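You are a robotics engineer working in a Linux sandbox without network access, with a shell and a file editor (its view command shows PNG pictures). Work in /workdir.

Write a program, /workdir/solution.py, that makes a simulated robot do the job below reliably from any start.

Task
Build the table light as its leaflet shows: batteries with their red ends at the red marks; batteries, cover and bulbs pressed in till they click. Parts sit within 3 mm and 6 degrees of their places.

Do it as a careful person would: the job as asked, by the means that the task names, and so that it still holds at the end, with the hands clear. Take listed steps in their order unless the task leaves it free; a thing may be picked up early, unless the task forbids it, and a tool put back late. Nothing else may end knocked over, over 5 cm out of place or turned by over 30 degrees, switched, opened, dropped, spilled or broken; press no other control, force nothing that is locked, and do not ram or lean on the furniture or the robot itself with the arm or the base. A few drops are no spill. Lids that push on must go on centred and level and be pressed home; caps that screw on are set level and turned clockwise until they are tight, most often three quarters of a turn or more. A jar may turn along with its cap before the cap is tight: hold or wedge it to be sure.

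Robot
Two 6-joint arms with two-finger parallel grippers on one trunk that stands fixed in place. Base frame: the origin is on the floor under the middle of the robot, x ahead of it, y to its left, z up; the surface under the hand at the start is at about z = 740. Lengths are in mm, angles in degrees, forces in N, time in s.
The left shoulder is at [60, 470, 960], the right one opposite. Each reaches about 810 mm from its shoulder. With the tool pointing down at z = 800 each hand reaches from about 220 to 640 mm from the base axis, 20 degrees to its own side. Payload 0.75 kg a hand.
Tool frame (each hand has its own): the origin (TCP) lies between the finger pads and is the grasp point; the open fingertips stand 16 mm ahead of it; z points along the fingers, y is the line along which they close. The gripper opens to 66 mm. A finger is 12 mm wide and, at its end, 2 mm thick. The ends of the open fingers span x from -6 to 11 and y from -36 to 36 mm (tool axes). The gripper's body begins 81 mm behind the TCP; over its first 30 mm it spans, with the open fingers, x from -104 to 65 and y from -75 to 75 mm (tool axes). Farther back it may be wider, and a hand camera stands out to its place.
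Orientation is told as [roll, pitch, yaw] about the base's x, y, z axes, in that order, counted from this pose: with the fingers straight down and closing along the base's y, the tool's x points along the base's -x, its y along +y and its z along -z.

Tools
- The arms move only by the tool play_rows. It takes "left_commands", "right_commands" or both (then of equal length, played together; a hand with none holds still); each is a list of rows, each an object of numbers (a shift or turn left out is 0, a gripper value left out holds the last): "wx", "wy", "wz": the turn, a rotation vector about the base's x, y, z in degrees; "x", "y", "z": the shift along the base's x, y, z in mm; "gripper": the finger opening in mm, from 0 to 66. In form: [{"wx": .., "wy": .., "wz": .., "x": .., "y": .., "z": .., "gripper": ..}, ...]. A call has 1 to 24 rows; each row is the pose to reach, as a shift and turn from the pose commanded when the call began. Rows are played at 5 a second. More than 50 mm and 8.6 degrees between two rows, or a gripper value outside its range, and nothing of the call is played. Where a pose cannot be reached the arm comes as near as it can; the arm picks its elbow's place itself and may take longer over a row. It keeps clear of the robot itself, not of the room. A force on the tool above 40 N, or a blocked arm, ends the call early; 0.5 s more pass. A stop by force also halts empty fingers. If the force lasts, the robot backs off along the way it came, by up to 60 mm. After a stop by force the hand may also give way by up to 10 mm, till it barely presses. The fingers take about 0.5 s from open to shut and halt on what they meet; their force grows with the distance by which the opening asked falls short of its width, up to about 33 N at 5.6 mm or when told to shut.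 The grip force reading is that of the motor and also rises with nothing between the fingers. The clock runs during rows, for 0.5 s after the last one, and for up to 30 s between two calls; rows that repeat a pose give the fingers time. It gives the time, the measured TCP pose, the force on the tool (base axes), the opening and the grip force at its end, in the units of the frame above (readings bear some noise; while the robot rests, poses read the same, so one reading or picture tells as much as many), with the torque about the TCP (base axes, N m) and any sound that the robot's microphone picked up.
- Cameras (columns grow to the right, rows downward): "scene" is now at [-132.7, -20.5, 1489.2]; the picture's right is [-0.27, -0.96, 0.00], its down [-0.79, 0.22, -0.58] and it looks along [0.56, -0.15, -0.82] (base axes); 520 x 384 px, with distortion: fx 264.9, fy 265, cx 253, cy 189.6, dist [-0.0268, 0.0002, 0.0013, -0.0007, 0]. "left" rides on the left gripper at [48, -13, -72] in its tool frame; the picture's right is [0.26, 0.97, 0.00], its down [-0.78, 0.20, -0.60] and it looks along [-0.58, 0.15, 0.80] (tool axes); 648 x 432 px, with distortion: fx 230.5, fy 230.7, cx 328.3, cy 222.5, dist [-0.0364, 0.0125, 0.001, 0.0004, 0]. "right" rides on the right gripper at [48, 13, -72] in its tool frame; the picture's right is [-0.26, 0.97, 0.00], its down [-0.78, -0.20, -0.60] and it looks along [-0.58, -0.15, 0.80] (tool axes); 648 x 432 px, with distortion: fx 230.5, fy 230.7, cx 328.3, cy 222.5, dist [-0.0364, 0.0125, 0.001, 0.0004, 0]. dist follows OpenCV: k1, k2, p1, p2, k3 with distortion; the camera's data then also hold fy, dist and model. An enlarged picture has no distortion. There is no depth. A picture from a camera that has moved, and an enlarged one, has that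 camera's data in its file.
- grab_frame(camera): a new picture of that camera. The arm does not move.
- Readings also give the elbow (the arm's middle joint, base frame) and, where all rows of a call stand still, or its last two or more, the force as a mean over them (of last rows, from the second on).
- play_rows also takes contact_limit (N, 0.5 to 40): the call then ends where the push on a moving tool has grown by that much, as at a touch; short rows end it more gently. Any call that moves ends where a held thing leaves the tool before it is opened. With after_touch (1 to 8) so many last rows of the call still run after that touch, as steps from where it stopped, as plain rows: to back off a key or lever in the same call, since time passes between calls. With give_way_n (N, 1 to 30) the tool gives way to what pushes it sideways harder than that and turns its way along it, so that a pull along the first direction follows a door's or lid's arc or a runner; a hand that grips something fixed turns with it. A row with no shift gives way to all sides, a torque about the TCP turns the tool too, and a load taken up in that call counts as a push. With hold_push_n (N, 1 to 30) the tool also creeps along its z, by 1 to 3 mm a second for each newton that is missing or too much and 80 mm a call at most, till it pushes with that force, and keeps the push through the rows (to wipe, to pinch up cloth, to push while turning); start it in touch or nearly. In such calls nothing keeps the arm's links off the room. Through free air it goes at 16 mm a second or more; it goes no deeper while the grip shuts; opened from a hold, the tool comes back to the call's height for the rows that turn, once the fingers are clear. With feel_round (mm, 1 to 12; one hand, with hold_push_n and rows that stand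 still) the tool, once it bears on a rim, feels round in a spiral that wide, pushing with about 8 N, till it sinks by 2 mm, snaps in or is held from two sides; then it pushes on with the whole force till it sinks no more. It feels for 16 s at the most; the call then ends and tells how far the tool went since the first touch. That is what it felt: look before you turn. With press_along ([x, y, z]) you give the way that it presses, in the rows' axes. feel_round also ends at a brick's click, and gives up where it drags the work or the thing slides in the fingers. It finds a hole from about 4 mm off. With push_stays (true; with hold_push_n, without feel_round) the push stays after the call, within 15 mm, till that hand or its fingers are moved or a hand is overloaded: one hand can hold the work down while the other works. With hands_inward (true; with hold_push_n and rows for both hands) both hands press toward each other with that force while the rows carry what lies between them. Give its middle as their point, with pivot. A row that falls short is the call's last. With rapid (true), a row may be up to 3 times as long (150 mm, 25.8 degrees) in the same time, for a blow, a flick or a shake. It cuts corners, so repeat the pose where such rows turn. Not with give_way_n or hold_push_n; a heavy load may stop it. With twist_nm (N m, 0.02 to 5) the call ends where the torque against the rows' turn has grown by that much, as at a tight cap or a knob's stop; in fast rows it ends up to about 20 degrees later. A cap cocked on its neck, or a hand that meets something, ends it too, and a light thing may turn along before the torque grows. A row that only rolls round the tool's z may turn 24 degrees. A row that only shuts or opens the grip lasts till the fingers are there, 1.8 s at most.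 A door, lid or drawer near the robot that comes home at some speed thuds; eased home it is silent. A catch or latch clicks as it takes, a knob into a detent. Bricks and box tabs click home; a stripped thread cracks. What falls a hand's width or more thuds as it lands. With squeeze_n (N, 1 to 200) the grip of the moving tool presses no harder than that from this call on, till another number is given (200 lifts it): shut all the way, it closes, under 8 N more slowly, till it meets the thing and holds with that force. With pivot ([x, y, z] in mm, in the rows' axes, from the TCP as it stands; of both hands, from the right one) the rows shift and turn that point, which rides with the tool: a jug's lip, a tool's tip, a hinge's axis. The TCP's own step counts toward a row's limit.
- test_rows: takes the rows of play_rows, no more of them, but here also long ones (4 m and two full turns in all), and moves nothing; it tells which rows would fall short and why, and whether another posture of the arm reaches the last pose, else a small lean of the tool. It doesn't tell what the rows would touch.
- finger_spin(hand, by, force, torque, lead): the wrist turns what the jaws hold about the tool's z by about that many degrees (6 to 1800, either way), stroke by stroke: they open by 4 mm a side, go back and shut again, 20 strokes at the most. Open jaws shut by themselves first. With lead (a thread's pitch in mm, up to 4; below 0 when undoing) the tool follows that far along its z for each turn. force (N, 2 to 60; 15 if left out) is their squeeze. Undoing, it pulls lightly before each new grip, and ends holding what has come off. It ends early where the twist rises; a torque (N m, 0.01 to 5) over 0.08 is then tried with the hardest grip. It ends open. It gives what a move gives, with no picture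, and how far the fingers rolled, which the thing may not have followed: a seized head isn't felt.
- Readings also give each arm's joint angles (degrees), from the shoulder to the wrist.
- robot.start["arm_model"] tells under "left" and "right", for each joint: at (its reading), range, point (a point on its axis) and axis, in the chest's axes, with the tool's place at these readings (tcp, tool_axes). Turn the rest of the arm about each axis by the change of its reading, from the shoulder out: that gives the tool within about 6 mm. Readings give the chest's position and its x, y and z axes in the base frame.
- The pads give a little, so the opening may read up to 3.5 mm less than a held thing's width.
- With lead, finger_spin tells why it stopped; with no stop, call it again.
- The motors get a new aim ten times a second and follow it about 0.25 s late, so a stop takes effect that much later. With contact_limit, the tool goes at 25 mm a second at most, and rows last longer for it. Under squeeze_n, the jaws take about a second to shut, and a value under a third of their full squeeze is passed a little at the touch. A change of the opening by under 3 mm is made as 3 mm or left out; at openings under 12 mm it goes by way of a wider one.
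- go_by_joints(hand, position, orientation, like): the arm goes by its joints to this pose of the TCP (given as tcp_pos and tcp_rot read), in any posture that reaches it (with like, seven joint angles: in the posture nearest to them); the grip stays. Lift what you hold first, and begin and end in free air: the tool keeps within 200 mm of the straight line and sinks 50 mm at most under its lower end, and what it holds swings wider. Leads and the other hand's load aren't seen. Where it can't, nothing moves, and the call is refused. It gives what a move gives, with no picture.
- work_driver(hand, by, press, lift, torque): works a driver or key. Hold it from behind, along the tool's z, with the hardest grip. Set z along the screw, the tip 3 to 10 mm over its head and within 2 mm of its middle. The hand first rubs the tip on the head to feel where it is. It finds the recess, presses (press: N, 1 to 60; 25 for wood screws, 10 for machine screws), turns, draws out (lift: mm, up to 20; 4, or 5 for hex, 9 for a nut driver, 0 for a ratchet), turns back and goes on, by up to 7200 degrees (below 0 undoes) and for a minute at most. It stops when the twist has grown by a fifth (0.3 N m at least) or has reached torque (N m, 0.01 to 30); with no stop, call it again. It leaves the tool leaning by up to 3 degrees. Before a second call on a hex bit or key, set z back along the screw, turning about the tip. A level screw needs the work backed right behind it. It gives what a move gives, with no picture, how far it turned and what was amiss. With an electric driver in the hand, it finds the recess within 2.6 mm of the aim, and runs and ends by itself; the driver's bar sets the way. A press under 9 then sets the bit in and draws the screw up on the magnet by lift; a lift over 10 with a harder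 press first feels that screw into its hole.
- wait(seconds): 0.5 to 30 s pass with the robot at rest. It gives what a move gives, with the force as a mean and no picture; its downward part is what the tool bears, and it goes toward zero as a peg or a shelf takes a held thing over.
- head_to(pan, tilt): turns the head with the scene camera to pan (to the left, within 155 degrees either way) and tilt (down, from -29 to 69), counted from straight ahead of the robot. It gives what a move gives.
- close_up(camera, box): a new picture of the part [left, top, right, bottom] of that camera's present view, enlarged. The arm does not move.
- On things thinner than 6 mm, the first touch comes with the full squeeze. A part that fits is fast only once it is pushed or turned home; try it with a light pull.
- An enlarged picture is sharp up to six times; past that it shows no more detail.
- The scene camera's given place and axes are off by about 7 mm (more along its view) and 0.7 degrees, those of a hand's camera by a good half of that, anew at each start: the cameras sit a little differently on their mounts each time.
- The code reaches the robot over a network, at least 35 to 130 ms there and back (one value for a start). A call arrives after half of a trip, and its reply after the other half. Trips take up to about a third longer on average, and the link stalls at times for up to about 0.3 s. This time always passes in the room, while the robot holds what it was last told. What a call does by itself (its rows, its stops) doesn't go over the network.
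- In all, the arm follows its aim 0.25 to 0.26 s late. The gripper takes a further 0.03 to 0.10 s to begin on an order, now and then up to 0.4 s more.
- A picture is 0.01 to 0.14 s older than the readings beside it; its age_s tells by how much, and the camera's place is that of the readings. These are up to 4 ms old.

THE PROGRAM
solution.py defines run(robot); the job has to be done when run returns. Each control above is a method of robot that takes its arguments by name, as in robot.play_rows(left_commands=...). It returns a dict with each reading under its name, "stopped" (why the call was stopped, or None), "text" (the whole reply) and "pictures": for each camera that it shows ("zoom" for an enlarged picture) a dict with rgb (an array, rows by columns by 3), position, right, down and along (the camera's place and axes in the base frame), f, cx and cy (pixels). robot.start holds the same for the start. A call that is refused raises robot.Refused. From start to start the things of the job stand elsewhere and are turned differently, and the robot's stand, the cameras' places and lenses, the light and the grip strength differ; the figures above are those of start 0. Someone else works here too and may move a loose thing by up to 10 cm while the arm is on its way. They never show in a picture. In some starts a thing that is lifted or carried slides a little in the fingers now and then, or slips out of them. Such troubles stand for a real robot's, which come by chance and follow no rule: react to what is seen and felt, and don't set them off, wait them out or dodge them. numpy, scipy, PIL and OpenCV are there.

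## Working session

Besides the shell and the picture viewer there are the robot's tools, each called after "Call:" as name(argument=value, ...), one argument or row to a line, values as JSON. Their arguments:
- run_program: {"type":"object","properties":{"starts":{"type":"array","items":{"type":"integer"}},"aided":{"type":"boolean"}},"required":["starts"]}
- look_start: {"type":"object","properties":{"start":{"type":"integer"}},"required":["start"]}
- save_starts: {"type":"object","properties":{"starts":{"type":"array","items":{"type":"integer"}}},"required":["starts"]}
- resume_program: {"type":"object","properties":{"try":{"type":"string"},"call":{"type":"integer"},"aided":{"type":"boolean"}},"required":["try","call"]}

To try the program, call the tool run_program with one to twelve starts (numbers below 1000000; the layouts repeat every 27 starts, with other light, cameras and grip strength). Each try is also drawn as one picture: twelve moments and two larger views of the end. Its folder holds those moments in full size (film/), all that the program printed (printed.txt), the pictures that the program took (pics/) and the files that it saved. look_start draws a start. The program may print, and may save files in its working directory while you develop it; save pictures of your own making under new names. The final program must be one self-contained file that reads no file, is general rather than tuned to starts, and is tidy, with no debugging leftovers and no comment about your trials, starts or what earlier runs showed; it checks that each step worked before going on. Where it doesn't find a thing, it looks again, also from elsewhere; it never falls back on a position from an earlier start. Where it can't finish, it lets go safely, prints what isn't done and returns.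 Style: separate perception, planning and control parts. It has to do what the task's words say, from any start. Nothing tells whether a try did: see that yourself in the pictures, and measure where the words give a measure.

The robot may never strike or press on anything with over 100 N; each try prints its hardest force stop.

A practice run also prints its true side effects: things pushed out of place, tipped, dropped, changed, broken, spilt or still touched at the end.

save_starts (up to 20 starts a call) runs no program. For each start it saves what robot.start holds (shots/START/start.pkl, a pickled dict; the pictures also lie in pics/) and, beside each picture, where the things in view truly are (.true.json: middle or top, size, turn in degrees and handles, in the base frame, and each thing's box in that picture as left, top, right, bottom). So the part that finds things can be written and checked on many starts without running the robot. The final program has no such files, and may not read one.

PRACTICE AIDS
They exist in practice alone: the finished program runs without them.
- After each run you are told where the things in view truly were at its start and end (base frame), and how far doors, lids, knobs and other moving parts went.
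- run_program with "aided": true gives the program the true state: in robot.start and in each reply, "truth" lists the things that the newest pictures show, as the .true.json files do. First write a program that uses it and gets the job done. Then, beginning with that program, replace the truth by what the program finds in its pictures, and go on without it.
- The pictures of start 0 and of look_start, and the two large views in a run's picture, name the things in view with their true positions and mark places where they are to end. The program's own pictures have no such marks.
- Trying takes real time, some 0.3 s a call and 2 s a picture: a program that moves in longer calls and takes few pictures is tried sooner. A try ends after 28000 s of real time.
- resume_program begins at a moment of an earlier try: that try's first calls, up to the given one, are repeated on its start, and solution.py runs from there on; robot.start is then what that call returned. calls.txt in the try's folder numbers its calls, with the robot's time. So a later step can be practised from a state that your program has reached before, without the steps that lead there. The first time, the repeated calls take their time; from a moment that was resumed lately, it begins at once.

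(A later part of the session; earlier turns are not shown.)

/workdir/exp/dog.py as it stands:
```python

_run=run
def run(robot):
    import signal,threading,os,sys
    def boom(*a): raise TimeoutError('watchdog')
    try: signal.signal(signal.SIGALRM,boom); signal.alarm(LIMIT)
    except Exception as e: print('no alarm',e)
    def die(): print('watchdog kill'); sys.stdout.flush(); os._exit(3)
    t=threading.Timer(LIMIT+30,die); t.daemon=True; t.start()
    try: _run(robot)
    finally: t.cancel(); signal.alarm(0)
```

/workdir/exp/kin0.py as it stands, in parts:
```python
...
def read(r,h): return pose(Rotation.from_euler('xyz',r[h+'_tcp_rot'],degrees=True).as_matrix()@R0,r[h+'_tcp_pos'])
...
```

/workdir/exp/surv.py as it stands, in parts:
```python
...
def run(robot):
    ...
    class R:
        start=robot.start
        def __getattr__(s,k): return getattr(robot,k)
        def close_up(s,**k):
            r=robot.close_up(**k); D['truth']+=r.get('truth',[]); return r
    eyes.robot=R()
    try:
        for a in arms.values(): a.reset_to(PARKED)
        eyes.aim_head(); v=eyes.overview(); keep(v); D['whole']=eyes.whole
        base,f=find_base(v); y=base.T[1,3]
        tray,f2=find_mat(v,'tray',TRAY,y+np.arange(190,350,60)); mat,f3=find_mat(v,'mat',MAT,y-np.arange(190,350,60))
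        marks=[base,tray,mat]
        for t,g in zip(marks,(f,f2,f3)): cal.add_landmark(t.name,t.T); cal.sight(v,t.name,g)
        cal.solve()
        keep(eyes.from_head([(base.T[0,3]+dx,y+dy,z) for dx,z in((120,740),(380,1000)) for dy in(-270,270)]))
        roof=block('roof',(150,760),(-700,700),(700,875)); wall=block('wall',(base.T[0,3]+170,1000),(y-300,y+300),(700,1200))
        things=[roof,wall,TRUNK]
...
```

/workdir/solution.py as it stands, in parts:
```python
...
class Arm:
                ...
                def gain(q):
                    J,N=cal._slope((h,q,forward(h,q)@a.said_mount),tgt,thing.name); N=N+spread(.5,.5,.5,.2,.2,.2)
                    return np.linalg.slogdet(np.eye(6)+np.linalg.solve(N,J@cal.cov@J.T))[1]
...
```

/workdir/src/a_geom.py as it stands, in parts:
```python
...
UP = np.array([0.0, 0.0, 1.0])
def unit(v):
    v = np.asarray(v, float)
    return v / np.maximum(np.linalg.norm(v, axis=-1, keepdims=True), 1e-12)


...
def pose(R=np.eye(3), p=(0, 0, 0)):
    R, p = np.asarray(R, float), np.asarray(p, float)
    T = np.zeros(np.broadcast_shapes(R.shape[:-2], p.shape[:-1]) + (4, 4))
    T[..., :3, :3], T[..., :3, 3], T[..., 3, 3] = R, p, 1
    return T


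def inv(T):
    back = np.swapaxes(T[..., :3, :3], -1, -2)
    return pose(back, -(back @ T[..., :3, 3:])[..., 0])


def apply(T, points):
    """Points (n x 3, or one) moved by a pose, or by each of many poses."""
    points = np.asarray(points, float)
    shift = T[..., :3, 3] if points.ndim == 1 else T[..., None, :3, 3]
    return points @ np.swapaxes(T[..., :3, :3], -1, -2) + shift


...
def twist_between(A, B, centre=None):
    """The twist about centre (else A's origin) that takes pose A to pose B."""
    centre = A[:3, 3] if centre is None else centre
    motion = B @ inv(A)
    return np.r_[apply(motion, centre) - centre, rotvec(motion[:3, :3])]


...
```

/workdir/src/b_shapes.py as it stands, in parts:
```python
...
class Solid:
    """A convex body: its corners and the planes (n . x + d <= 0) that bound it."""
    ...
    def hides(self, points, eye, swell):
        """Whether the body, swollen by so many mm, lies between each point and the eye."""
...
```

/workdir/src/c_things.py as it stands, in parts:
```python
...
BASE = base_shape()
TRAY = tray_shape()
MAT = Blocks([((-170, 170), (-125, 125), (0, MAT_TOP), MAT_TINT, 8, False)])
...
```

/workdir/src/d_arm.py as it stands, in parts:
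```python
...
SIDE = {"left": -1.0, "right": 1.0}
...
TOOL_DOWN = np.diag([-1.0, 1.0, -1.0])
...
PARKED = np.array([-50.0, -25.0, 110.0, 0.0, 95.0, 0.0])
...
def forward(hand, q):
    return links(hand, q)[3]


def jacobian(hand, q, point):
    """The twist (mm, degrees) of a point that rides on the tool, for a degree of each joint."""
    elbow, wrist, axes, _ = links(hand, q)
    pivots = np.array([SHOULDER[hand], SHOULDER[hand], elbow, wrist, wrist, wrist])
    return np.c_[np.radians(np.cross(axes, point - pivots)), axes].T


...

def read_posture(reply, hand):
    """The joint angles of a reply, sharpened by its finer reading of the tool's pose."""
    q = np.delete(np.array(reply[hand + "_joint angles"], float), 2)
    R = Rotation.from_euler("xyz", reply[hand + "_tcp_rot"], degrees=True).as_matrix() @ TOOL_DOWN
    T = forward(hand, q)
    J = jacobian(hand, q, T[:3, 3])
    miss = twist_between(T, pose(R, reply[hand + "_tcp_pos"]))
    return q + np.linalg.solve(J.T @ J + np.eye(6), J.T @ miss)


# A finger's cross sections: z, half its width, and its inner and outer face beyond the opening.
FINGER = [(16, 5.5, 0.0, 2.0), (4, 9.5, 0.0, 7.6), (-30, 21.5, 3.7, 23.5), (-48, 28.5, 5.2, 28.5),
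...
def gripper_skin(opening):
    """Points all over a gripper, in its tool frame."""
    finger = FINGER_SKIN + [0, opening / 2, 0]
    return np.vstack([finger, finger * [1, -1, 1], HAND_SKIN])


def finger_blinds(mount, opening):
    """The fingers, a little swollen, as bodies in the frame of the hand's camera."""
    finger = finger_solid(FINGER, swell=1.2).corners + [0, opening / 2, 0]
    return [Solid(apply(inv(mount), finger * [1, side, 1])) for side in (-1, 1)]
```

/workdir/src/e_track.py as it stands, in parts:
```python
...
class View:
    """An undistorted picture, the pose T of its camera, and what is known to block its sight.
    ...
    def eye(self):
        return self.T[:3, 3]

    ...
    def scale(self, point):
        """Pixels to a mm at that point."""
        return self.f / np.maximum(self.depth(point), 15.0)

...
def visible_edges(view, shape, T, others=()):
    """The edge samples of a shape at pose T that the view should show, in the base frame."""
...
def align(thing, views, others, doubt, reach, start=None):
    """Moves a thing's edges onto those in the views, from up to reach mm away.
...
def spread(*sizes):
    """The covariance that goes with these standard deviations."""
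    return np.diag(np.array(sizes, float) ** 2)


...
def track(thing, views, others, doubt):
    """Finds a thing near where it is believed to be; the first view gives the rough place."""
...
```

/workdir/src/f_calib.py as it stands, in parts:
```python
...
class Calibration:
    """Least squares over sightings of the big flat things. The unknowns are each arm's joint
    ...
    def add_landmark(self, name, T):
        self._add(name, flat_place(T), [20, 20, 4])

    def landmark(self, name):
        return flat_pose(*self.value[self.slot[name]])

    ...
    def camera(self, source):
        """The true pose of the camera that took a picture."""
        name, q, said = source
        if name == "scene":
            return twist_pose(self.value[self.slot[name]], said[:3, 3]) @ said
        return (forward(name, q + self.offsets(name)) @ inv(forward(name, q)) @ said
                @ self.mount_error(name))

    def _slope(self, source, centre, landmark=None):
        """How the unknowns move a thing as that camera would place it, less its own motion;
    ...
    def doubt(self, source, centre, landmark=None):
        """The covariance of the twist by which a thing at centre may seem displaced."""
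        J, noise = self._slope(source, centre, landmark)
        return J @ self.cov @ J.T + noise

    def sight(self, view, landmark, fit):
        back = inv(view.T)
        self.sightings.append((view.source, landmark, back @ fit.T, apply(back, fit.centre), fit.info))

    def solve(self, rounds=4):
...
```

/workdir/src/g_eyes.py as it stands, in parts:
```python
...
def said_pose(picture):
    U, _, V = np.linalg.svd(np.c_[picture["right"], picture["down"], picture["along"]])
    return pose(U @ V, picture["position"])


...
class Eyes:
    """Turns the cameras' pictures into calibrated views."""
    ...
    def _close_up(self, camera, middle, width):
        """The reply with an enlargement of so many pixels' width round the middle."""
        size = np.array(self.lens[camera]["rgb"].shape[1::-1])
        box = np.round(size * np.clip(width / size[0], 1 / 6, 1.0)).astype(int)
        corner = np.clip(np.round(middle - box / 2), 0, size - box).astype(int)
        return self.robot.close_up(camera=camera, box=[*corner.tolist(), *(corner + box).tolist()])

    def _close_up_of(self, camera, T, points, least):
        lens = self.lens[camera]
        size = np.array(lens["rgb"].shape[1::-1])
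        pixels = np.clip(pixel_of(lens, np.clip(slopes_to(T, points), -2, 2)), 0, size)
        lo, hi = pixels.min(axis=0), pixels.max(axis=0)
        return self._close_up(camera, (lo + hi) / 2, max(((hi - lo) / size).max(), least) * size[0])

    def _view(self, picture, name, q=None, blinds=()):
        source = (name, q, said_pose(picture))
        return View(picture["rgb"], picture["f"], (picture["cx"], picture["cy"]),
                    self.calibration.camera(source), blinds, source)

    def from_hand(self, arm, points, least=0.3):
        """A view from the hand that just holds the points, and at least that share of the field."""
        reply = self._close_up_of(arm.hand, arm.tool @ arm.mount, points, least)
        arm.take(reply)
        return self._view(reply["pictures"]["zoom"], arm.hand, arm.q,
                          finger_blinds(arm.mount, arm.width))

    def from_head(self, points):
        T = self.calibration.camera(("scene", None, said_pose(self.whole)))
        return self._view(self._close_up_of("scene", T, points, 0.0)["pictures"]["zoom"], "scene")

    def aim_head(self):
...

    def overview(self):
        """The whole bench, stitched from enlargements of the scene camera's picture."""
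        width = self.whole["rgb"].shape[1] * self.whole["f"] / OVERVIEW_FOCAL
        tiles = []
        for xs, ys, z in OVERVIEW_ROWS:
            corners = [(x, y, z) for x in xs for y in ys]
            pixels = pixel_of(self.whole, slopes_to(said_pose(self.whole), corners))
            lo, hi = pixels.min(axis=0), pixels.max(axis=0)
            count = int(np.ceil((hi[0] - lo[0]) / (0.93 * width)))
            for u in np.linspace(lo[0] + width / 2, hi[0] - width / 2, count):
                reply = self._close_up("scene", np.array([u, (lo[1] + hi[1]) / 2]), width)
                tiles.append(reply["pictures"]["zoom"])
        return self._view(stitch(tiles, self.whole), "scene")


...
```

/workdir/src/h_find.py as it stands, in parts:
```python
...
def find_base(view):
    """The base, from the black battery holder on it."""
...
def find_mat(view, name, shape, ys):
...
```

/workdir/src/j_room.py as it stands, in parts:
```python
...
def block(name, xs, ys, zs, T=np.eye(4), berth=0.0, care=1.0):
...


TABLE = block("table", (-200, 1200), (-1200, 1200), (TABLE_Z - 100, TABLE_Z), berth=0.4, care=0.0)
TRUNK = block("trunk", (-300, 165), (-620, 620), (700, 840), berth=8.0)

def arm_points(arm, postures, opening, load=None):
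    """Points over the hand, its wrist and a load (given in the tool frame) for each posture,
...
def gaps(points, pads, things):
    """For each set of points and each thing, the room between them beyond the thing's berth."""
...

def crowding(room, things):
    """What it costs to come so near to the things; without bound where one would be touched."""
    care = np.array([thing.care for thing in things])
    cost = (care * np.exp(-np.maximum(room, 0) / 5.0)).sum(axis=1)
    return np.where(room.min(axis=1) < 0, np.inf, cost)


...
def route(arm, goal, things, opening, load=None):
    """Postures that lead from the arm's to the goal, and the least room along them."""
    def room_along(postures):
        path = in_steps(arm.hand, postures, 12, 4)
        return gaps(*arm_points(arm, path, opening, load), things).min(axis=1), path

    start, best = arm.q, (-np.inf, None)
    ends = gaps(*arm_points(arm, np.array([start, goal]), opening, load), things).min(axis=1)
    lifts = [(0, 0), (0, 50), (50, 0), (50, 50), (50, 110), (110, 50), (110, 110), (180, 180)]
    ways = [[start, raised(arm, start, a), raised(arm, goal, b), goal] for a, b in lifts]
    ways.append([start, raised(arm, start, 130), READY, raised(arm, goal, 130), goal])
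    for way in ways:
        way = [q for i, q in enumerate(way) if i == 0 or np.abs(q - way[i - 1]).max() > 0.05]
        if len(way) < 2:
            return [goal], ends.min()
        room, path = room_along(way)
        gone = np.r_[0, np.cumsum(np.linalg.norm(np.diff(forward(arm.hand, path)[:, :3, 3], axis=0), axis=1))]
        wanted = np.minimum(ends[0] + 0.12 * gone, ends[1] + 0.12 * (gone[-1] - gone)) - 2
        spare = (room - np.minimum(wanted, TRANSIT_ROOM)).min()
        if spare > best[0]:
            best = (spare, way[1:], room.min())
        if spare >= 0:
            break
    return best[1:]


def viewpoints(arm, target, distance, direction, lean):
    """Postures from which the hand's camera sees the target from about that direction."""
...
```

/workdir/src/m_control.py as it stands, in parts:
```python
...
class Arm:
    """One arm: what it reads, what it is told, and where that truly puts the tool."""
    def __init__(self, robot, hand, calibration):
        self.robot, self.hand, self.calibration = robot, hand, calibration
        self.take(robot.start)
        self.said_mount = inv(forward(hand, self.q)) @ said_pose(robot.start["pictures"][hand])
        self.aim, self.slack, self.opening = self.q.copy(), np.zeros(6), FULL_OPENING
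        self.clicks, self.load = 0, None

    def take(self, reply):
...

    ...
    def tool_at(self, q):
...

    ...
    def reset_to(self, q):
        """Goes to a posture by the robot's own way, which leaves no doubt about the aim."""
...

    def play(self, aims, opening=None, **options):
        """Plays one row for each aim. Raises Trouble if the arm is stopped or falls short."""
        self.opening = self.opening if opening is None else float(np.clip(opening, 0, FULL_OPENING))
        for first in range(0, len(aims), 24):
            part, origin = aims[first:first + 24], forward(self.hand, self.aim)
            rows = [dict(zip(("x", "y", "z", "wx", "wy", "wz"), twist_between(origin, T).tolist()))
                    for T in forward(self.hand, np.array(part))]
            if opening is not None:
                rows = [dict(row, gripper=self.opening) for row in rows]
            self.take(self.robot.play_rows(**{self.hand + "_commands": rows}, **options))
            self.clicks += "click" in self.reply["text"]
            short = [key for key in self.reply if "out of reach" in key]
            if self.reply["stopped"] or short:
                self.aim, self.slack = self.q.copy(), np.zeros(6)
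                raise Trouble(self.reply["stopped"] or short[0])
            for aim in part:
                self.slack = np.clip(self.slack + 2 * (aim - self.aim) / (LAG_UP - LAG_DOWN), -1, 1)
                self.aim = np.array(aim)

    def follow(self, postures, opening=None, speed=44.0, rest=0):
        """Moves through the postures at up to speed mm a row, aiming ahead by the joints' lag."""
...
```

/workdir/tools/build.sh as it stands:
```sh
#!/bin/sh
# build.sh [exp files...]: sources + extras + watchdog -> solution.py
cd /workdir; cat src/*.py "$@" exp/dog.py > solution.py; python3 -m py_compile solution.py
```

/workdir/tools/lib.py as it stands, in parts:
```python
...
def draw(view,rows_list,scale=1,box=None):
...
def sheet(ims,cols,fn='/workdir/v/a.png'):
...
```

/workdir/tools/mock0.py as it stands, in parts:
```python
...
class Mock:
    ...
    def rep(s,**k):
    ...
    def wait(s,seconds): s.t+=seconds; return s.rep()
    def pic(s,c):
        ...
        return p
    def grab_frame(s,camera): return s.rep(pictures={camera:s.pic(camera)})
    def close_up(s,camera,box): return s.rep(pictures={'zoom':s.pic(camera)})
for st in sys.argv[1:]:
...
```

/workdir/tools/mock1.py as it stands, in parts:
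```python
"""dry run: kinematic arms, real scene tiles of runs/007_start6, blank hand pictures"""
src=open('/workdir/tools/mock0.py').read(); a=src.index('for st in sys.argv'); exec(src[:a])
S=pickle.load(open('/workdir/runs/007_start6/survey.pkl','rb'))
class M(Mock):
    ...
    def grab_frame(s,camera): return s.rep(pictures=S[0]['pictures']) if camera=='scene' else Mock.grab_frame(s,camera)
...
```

```bash
cd /workdir; python3 - <<'E'
s=open('src/d_arm.py').read()
a=s.index('def read_posture'); b=s.index("# A finger's cross")
s=s[:a]+'''def sharpened(hand, q, T):
    """The joint angles near q that give the tool pose T, which is read more finely than they."""
    near = forward(hand, q)
    J = jacobian(hand, q, near[:3, 3])
    return q + np.linalg.solve(J.T @ J + 0.3 * np.eye(6), J.T @ twist_between(near, T))


def read_posture(reply, hand):
    R = Rotation.from_euler("xyz", reply[hand + "_tcp_rot"], degrees=True).as_matrix() @ TOOL_DOWN
    q = np.delete(np.array(reply[hand + "_joint angles"], float), 2)
    return sharpened(hand, q, pose(R, reply[hand + "_tcp_pos"]))


'''+s[b:]
open('src/d_arm.py','w').write(s)
s=open('src/g_eyes.py').read()
s=s.replace('''        reply = self._close_up_of(arm.hand, arm.tool @ arm.mount, points, least)
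        arm.take(reply)
        return self._view(reply["pictures"]["zoom"], arm.hand, arm.q,
                          finger_blinds(arm.mount, arm.width))
''','''        picture = self._close_up_of(arm.hand, arm.tool @ arm.mount, points, least)
        arm.q = sharpened(arm.hand, arm.q, said_pose(picture) @ inv(arm.said_mount))
        return self._view(picture, arm.hand, arm.q, finger_blinds(arm.mount, arm.width))
''')
s=s.replace('''self._close_up_of("scene", T, points, 0.0)["pictures"]["zoom"]''','''self._close_up_of("scene", T, points, 0.0)''')
s=s.replace('''        return self.robot.close_up(camera=camera, box=[*corner.tolist(), *(corner + box).tolist()])
''','''        reply = self.robot.close_up(camera=camera, box=[*corner.tolist(), *(corner + box).tolist()])
        return reply["pictures"]["zoom"]
''').replace("The reply with an enlargement","An enlargement")
s=s.replace('''                reply = self._close_up("scene", np.array([u, (lo[1] + hi[1]) / 2]), width)
                tiles.append(reply["pictures"]["zoom"])
''','''                tiles.append(self._close_up("scene", np.array([u, (lo[1] + hi[1]) / 2]), width))
''')
open('src/g_eyes.py','w').write(s)
s=open('src/m_control.py').read()
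s=s.replace('''        self.said_mount = inv(forward(hand, self.q)) @ said_pose(robot.start["pictures"][hand])
''','''        self.said_mount = None
''')
s=s.replace('''    def play(self''','''    def read_mount(self):
        """Notes where the camera is said to sit on the tool, with the arm at rest."""
        self.take(self.robot.wait(seconds=0.5))
        picture = self.robot.grab_frame(camera=self.hand)["pictures"][self.hand]
        self.said_mount = inv(forward(self.hand, self.q)) @ said_pose(picture)

    def play(self''')
open('src/m_control.py','w').write(s)
s=open('exp/surv.py').read()
s=s.replace("        eyes.aim_head();","        for a in arms.values(): a.read_mount()\n        eyes.aim_head();")
open('exp/surv.py','w').write(s)
s=open('tools/mock0.py').read()
s=s.replace("return s.rep(pictures={camera:s.pic(camera)})","return dict(pictures={camera:s.pic(camera)})").replace("return s.rep(pictures={'zoom':s.pic(camera)})","return dict(pictures={'zoom':s.pic(camera)})")
open('tools/mock0.py','w').write(s)
E
tools/build.sh exp/surv.py; timeout 200 python3 tools/mock1.py
```

```text
mock calls 29 sim 48 cpu 3.2
```

Call:
run_program(
  starts=[0],
  aided=true,
)

```text
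start 0: the program ran to its end; ended at 56 s after 82 calls; force stops 0; side effects: none; picture: runs/012_start0/film.png
truly, at the start (base frame, mm): table light base middle [515.0, -184.0, 761.0], turned 163.0 degrees; short stem middle [573.0, 138.0, 778.0], turned -135.0 degrees; red shade middle [573.0, -448.0, 768.0], turned 146.0 degrees; medium stem middle [536.0, 241.0, 780.0], turned -28.0 degrees; yellow shade middle [269.0, -344.0, 764.0], turned -172.0 degrees; tall stem middle [299.0, 175.0, 798.0], turned -161.0 degrees; green shade middle [580.0, -513.0, 768.0], turned 27.0 degrees; medium stem middle [443.0, 136.0, 788.0], turned -179.0 degrees; purple shade middle [565.0, -354.0, 768.0], turned 156.0 degrees; short stem middle [637.0, -15.0, 770.0], turned 16.0 degrees; blue shade middle [496.0, -558.0, 768.0], turned 27.0 degrees; push-in bulb middle [588.0, 189.0, 755.0], turned -18.0 degrees; push-in bulb middle [383.0, -26.0, 747.0], turned 74.0 degrees; push-in bulb middle [519.0, 188.0, 755.0], turned -89.0 degrees; push-in bulb middle [516.0, 27.0, 755.0], turned 174.0 degrees; push-in bulb middle [277.0, 107.0, 751.0], turned -163.0 degrees
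truly, at the end (base frame, mm): table light base middle [515.0, -184.0, 761.0], turned 163.0 degrees; short stem middle [573.0, 138.0, 778.0], turned -135.0 degrees; red shade middle [573.0, -448.0, 768.0], turned 146.0 degrees; medium stem middle [536.0, 241.0, 780.0], turned -28.0 degrees; yellow shade middle [269.0, -344.0, 764.0], turned -172.0 degrees; tall stem middle [299.0, 175.0, 798.0], turned -161.0 degrees; green shade middle [580.0, -513.0, 768.0], turned 27.0 degrees; medium stem middle [443.0, 136.0, 788.0], turned -179.0 degrees; purple shade middle [565.0, -354.0, 768.0], turned 156.0 degrees; short stem middle [637.0, -15.0, 770.0], turned 16.0 degrees; blue shade middle [496.0, -558.0, 768.0], turned 27.0 degrees; push-in bulb middle [588.0, 189.0, 755.0], turned -18.0 degrees; push-in bulb middle [383.0, -26.0, 747.0], turned 74.0 degrees; push-in bulb middle [519.0, 188.0, 755.0], turned -89.0 degrees; push-in bulb middle [516.0, 27.0, 755.0], turned 174.0 degrees; push-in bulb middle [277.0, 107.0, 751.0], turned -163.0 degrees
no view left base
every row is in reach
150 0 755 230 left hand would fall short: row 1 (row 1: the arm would meet the robot's body; short by 13.0 mm and 1.0 degrees; no clear posture reaches the last pose from here; it does with the tool turned by [-11.
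150 90 755 250 left hand would fall short: row 1 (row 1: the arm would meet the robot's body; short by 9.0 mm and 2.0 degrees; no clear posture reaches the last pose from here; it does with the tool turned by [-11.0
150 180 755 250 left hand would fall short: row 1 (row 1: joint 6 at its end (1 is at the shoulder); short by 108.0 mm and 41.0 degrees; another posture of the arm reaches the last pose)
150 0 850 180 left hand would fall short: row 1 (row 1: the arm would meet the robot's body; short by 7.0 mm and 0.0 degrees; no clear posture reaches the last pose from here; it does with the tool turned by [0.0, 
150 0 800 190 left hand would fall short: row 1 (row 1: the arm would meet the robot's body; short by 14.0 mm and 1.0 degrees; no clear posture reaches the last pose from here)
400 0 755 230 left hand would fall short: row 1 (row 1: the arm would meet the robot's body; short by 14.0 mm and 1.0 degrees; no clear posture reaches the last pose from here; it does with the tool turned by [-11.
400 90 755 250 left hand would fall short: row 1 (row 1: the arm would meet the robot's body; short by 8.0 mm and 2.0 degrees; no clear posture reaches the last pose from here; it does with the tool turned by [-11.0
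400 180 755 250 left hand would fall short: row 1 (row 1: the arm would meet the robot's body; short by 37.0 mm and 16.0 degrees; no clear posture reaches the last pose from here; it does with the tool turned by [-6.
400 0 850 180 left hand would fall short: row 1 (row 1: the arm would meet the robot's body; short by 5.0 mm and 0.0 degrees; no clear posture reaches the last pose from here)
400 0 800 190 left hand would fall short: row 1 (row 1: the arm would meet the robot's body; short by 17.0 mm and 1.0 degrees; no clear posture reaches the last pose from here)
```

```bash
cd /workdir; cat > tools/data.py <<'E'
exec(open('/workdir/tools/lib.py').read())
def load(s):
    D=pickle.load(open(sorted(_g.glob(f'/workdir/runs/*_start{s}/data.pkl'))[-1] if isinstance(s,int) else s,'rb'))
    cal=Calibration(); cal.__dict__.update(D['cal']); D['cal']=cal
    D['views']=[View(cv2.imdecode(v['rgb'],1),v['f'],v['centre'],cal.camera(v['source']),[Solid(b) for b in v['blinds']],v['source']) for v in D['views']]
    return D
E
python3 - <<'E'
exec(open('/workdir/tools/data.py').read())
D=load(0)
for l in D['log']: print(*l)
c=D['cal']
for k,s in c.slot.items(): print(k,c.value[s],np.sqrt(np.diag(c.cov))[s])
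print(D['mount']['left'][:3,3],D['mount']['right'][:3,3])
sheet([cv2.resize(draw(v,[visible_edges(v,S,c.landmark(n)) for n,S in(('base',BASE),('tray',TRAY),('mat',MAT))]),(480,320),interpolation=cv2.INTER_AREA) for v in D['views'][1:]],4)
E
```

```text
left [26.0, 46.0, 34.0, 20.0, 106.0, -17.0] 40 [('tray', 0.93, 387, [4.4, 4.0, -9.7, 3.1, -1.0, 5.0]), ('base', 0.88, 112, [-1.5, -0.5, 0.8, -0.2, -0.2, -0.0])]
left [63.0, 32.0, 76.0, -26.0, 29.0, -158.0] 40 [('base', 0.85, 499, [-4.6, -4.3, 4.1, -0.1, -0.5, 0.0])]
left [16.0, 40.0, 65.0, 33.0, 68.0, -160.0] 5 [('tray', 0.88, 234, [3.3, -0.7, 0.0, -0.2, -0.4, 0.4]), ('base', 0.9, 361, [1.4, 0.0, 1.7, -0.1, -0.2, 0.0])]
left [81.0, 10.0, 110.0, -38.0, 57.0, -162.0] 2 [('tray', 0.85, 312, [-1.7, -1.2, -0.7, 0.1, 0.1, 0.1])]
left [73.0, 15.0, 106.0, -51.0, 53.0, -161.0] 14 [('tray', 0.88, 369, [0.2, 0.0, -0.6, -0.0, -0.0, 0.1])]
right [-9.0, 31.0, 59.0, 12.0, 106.0, 41.0] 40 [('mat', 0.92, 107, [-7.1, -9.9, -4.4, -3.4, 1.2, -2.4])]
right [69.0, 5.0, 123.0, -61.0, 50.0, 158.0] 23 [('base', 0.83, 531, [4.8, 1.8, 0.8, 0.4, -0.3, -0.5])]
right [-20.0, 14.0, 109.0, 40.0, 51.0, 148.0] 6 [('mat', 0.9, 50, [-1.9, -2.5, -1.4, -0.2, 0.1, 0.1]), ('base', 0.66, 202, [-2.1, -1.7, -3.4, -0.4, -0.1, -0.0])]
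right [-42.0, -24.0, 147.0, 33.0, 60.0, 158.0] 7 [('base', 0.69, 409, [0.2, 0.8, -0.4, 0.0, -0.3, 0.1]), ('tray', 0.8, 66, [-0.8, 0.0, -1.3, -0.1, 0.4, 0.1])]
right [33.0, 41.0, 58.0, -2.0, 80.0, -13.0] 5 [('base', 0.88, 462, [2.4, -0.7, 1.4, -0.2, 0.1, 0.0])]
right [36.0, 31.0, 79.0, -34.0, 95.0, -53.0] 5 [('mat', 0.94, 86, [-0.4, 2.1, -0.6, 0.1, 0.5, -0.1])]
left [-1.33 -0.35  0.15  2.58  1.87 -4.53 -2.17 -0.2   1.49 -0.18 -0.06  0.19] [0.11 0.22 0.31 0.1  0.15 0.42 0.7  0.86 0.78 0.12 0.25 0.32]
right [-0.83  0.02 -0.04  2.45  0.13 -3.19  0.45  1.84 -0.42 -0.03  0.04 -0.11] [0.14 0.2  0.25 0.09 0.15 0.43 0.81 0.85 0.95 0.14 0.25 0.32]
scene [-8.41 -5.54 -7.15  0.26 -0.08  0.42] [1.51 2.13 1.44 0.09 0.11 0.12]
base [ 513.88 -183.87  163.01] [0.91 1.16 0.13]
tray [452.59 110.71   0.3 ] [0.82 1.14 0.13]
mat [ 457.39 -448.57    1.3 ] [1.17 1.24 0.18]
[ 48.16 -13.34 -71.94] [ 47.66  13.12 -71.5 ]
```

View /workdir/v/a.png

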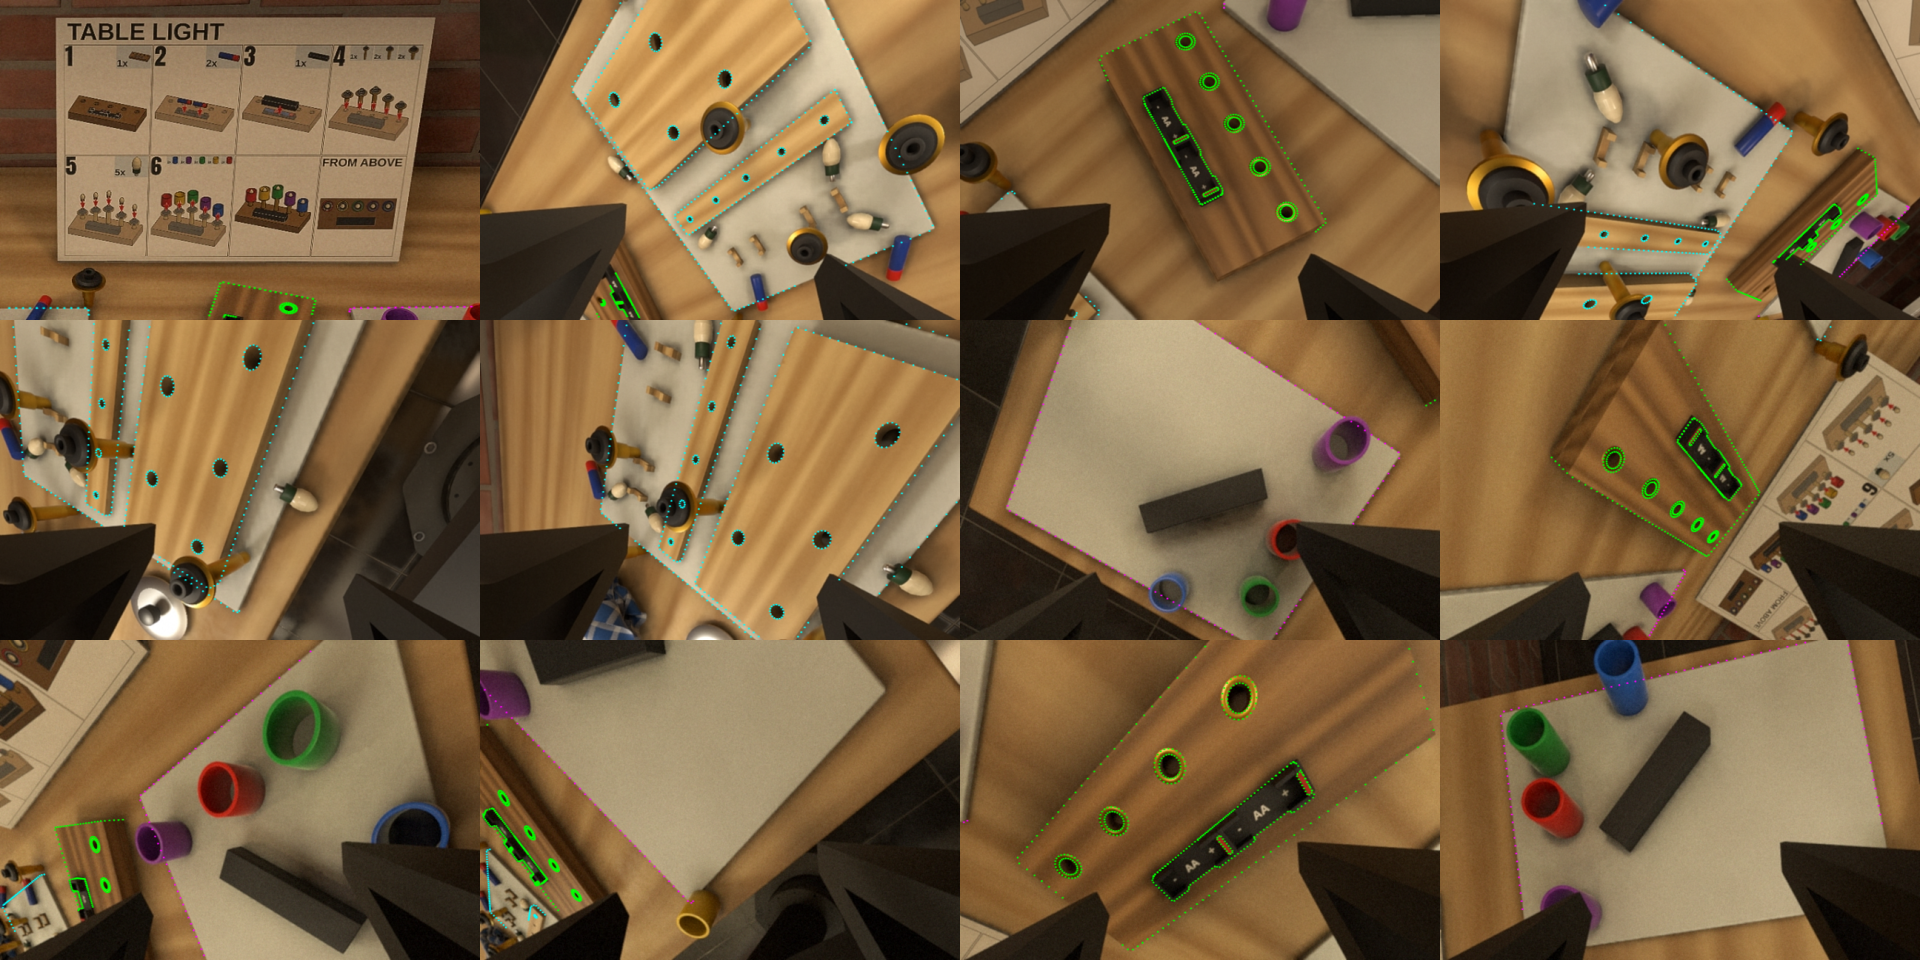

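```bash
cd /workdir
python3 - <<'E'
s=open('src/m_control.py').read()
a=s.index('    def read_mount'); b=s.index('    def play(self')
s=s[:a]+s[b:]
s=s.replace('self.said_mount = None','self.said_mount = inv(forward(hand, self.q)) @ said_pose(robot.start["pictures"][hand])')
open('src/m_control.py','w').write(s)
s=open('src/j_room.py').read()
s=s.replace('''TRUNK = block("trunk", (-300, 165), (-620, 620), (700, 840), berth=8.0)''','''TRUNK = block("trunk", (-300, 181), (-620, 620), (700, 858), berth=1.0, care=0.3)''')
s=s.replace('''def crowding(''','''def arm_gaps(arm, postures, opening, things, load=None):
    """The gaps of the hand in each posture. The robot keeps clear of its trunk by its own
    readings, so that gap is also taken as the robot reckons it."""
    room = gaps(*arm_points(arm, postures, opening, load), things)
    if TRUNK in things:
        said = apply(forward(arm.hand, postures), gripper_skin(opening)[::3])
        k = things.index(TRUNK)
        room[:, k] = np.minimum(room[:, k], gaps(said, np.full(said.shape[1], 3.0), [TRUNK])[:, 0])
    return room


def crowding(''')
s=s.replace("gaps(*arm_points(arm, path, opening, load), things)","arm_gaps(arm, path, opening, things, load)")
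s=s.replace("gaps(*arm_points(arm, np.array([start, goal]), opening, load), things)","arm_gaps(arm, np.array([start, goal]), opening, things, load)")
s+='''

def in_sight(arm, postures, points, opening):
    """For each posture, which of the points the hand's camera sees past its fingers."""
    local = apply(inv(arm.tool_at(postures) @ arm.mount), points)
    slopes = local[..., :2] / np.maximum(local[..., 2:], 1.0)
    seen = (np.abs(slopes[..., 0]) < 0.95) & (slopes[..., 1] > -0.93) & (slopes[..., 1] < 0.4)
    for blind in finger_blinds(arm.mount, opening):
        seen[seen] = ~blind.hides(local[seen], np.zeros(3), 0.0)
    return seen
'''
open('src/j_room.py','w').write(s)
s=open('src/f_calib.py').read()
s=s.replace('''    def sight(self''','''    def gain(self, source, centre, landmark):
        """How much a sighting of the landmark from there would tell."""
        J, noise = self._slope(source, centre, landmark)
        return np.linalg.slogdet(np.eye(6) + np.linalg.solve(2 * noise, J @ self.cov @ J.T))[1]

    def sight(self''')
open('src/f_calib.py','w').write(s)
E
cat > exp/surv.py <<'E'
LIMIT=900
import pickle
def run(robot):
    cal=Calibration(); eyes=Eyes(robot,cal); arms={h:Arm(robot,h,cal) for h in SIDE}; D=dict(views=[],truth=[])
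    def keep(v): D['views'].append(dict(rgb=cv2.imencode('.png',v.rgb)[1],f=v.f,centre=v.centre,source=v.source,blinds=[b.corners for b in v.blinds]))
    class R:
        start=robot.start
        def __getattr__(s,k): return getattr(robot,k)
        def close_up(s,**k):
            r=robot.close_up(**k); D['truth']+=r.get('truth',[]); return r
    eyes.robot=R()
    try:
        for a in arms.values(): a.reset_to(PARKED)
        eyes.aim_head(); v=eyes.overview(); keep(v); D['whole']=eyes.whole
        base,f=find_base(v); y=base.T[1,3]
        tray,f2=find_mat(v,'tray',TRAY,y+np.arange(190,350,60)); mat,f3=find_mat(v,'mat',MAT,y-np.arange(190,350,60))
        marks=[base,tray,mat]
        for t,g in zip(marks,(f,f2,f3)): cal.add_landmark(t.name,t.T); cal.sight(v,t.name,g)
        cal.solve()
        keep(eyes.from_head([(base.T[0,3]+dx,y+dy,z) for dx,z in((120,740),(380,1000)) for dy in(-270,270)]))
        roof=block('roof',(150,760),(-700,700),(700,875)); wall=block('wall',(base.T[0,3]+170,1000),(y-300,y+300),(700,1200))
        things=[roof,wall,TRUNK]
        for h,a in arms.items():
            side=tray if h=='left' else mat
            spots=apply(side.T,[(x,y_,10) for x in range(-200,201,40) for y_ in range(-160,161,40)]); seen=np.zeros(len(spots))
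            plan=[(side,(0,0),330,20),(base,(0,0),260,45),(side,(110,0),290,30),(side,(-130,0),290,30),(base,(0,0),230,55),(side,(0,0),300,35)]
            for thing,(x,y_),d,lean in plan:
                tgt=apply(thing.T,[x,y_,15]); q=np.vstack([viewpoints(a,tgt,d*k,-UP,lean) for k in(1,1.25)])
                if len(q): q=q[arm_gaps(a,q,66,things).min(axis=1)>0]
                if not len(q): continue
                eye=(a.tool_at(q)@a.mount)[:,:3,3]; ray=eye[:,None]-spots
                cover=in_sight(a,q,spots,66)*np.clip((unit(ray)[...,2]-.6)/.3,0,1)
                score=np.array([cal.gain((h,x,forward(h,x)@a.said_mount),tgt,thing.name) for x in q])-np.abs(q-a.q).max(axis=1)/100
                if thing is side: score+=20*(cover*.3**seen).mean(axis=1)
                i=score.argmax(); seen+=cover[i]; q=q[i]
                way,room=route(a,q,things,66); a.follow(way,speed=90,rest=1)
                pts=spots if thing is side else apply(base.T,base.corners)
                v=eyes.from_hand(a,np.vstack([tgt,pts[in_sight(a,a.q[None],pts,66)[0]]]),0.55); keep(v); out=[]
                for t in sorted(marks,key=lambda t:t is not thing):
                    v.T=cal.camera(v.source); t.T=cal.landmark(t.name)
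                    if len(visible_edges(v,t.shape,t.T))<50 or v.scale(t.centre)<.7: continue
                    dbt=cal.doubt(v.source,t.centre,t.name)
                    g=track(t,[v],(),dbt*2); g=align(t,[v],(),dbt*2+spread(3,3,3,1,1,1),2,g.T)
                    out.append((t.name,round(g.share,2),g.count,np.round(twist_between(t.T,g.T,t.centre),1).tolist()))
                    if g.share>.6 and g.count>50: cal.sight(v,t.name,g); cal.solve()
                D.setdefault('log',[]).append((h,np.round(q).tolist(),round(room),out))
            D[h]=seen
            way,room=route(a,PARKED,things,66); a.follow(way,speed=90)
    finally:
        D['cal']=dict(slot=cal.slot,value=cal.value,cov=cal.cov); D['mount']={h:a.said_mount for h,a in arms.items()}
        pickle.dump(D,open('data.pkl','wb'))
E
tools/build.sh exp/surv.py; timeout 200 python3 tools/mock1.py;  python3 -c "
import pickle;D=pickle.load(open('/tmp/mock/data.pkl','rb'));print(D['left'].reshape(11,9).round(1))"
```

```text
mock calls 27 sim 42 cpu 3.1
[[1.2 1.4 2.3 2.5 2.6 1.6 1.4 1.4 1. ]
 [1.3 2.4 2.6 2.7 3.3 3.3 1.6 1.5 1.5]
 [2.4 2.6 2.8 3.5 3.6 3.5 2.7 1.7 1.7]
 [1.  2.6 3.4 3.6 3.8 3.8 2.9 1.9 1.8]
 [3.9 3.2 3.5 3.8 4.  4.  3.  3.  2.6]
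 [3.8 3.9 3.5 3.8 4.  4.  3.9 2.8 2.6]
 [2.6 3.8 3.5 3.8 3.9 4.  4.  2.8 1.7]
 [3.4 3.6 3.5 3.7 3.8 3.9 3.9 2.8 2.6]
 [3.1 3.3 3.3 2.6 3.7 3.8 3.7 2.8 2.6]
 [2.7 2.4 2.4 2.5 3.6 3.6 3.5 2.7 2.5]
 [1.9 2.1 2.2 2.4 2.4 2.8 2.7 2.6 0.9]]
```

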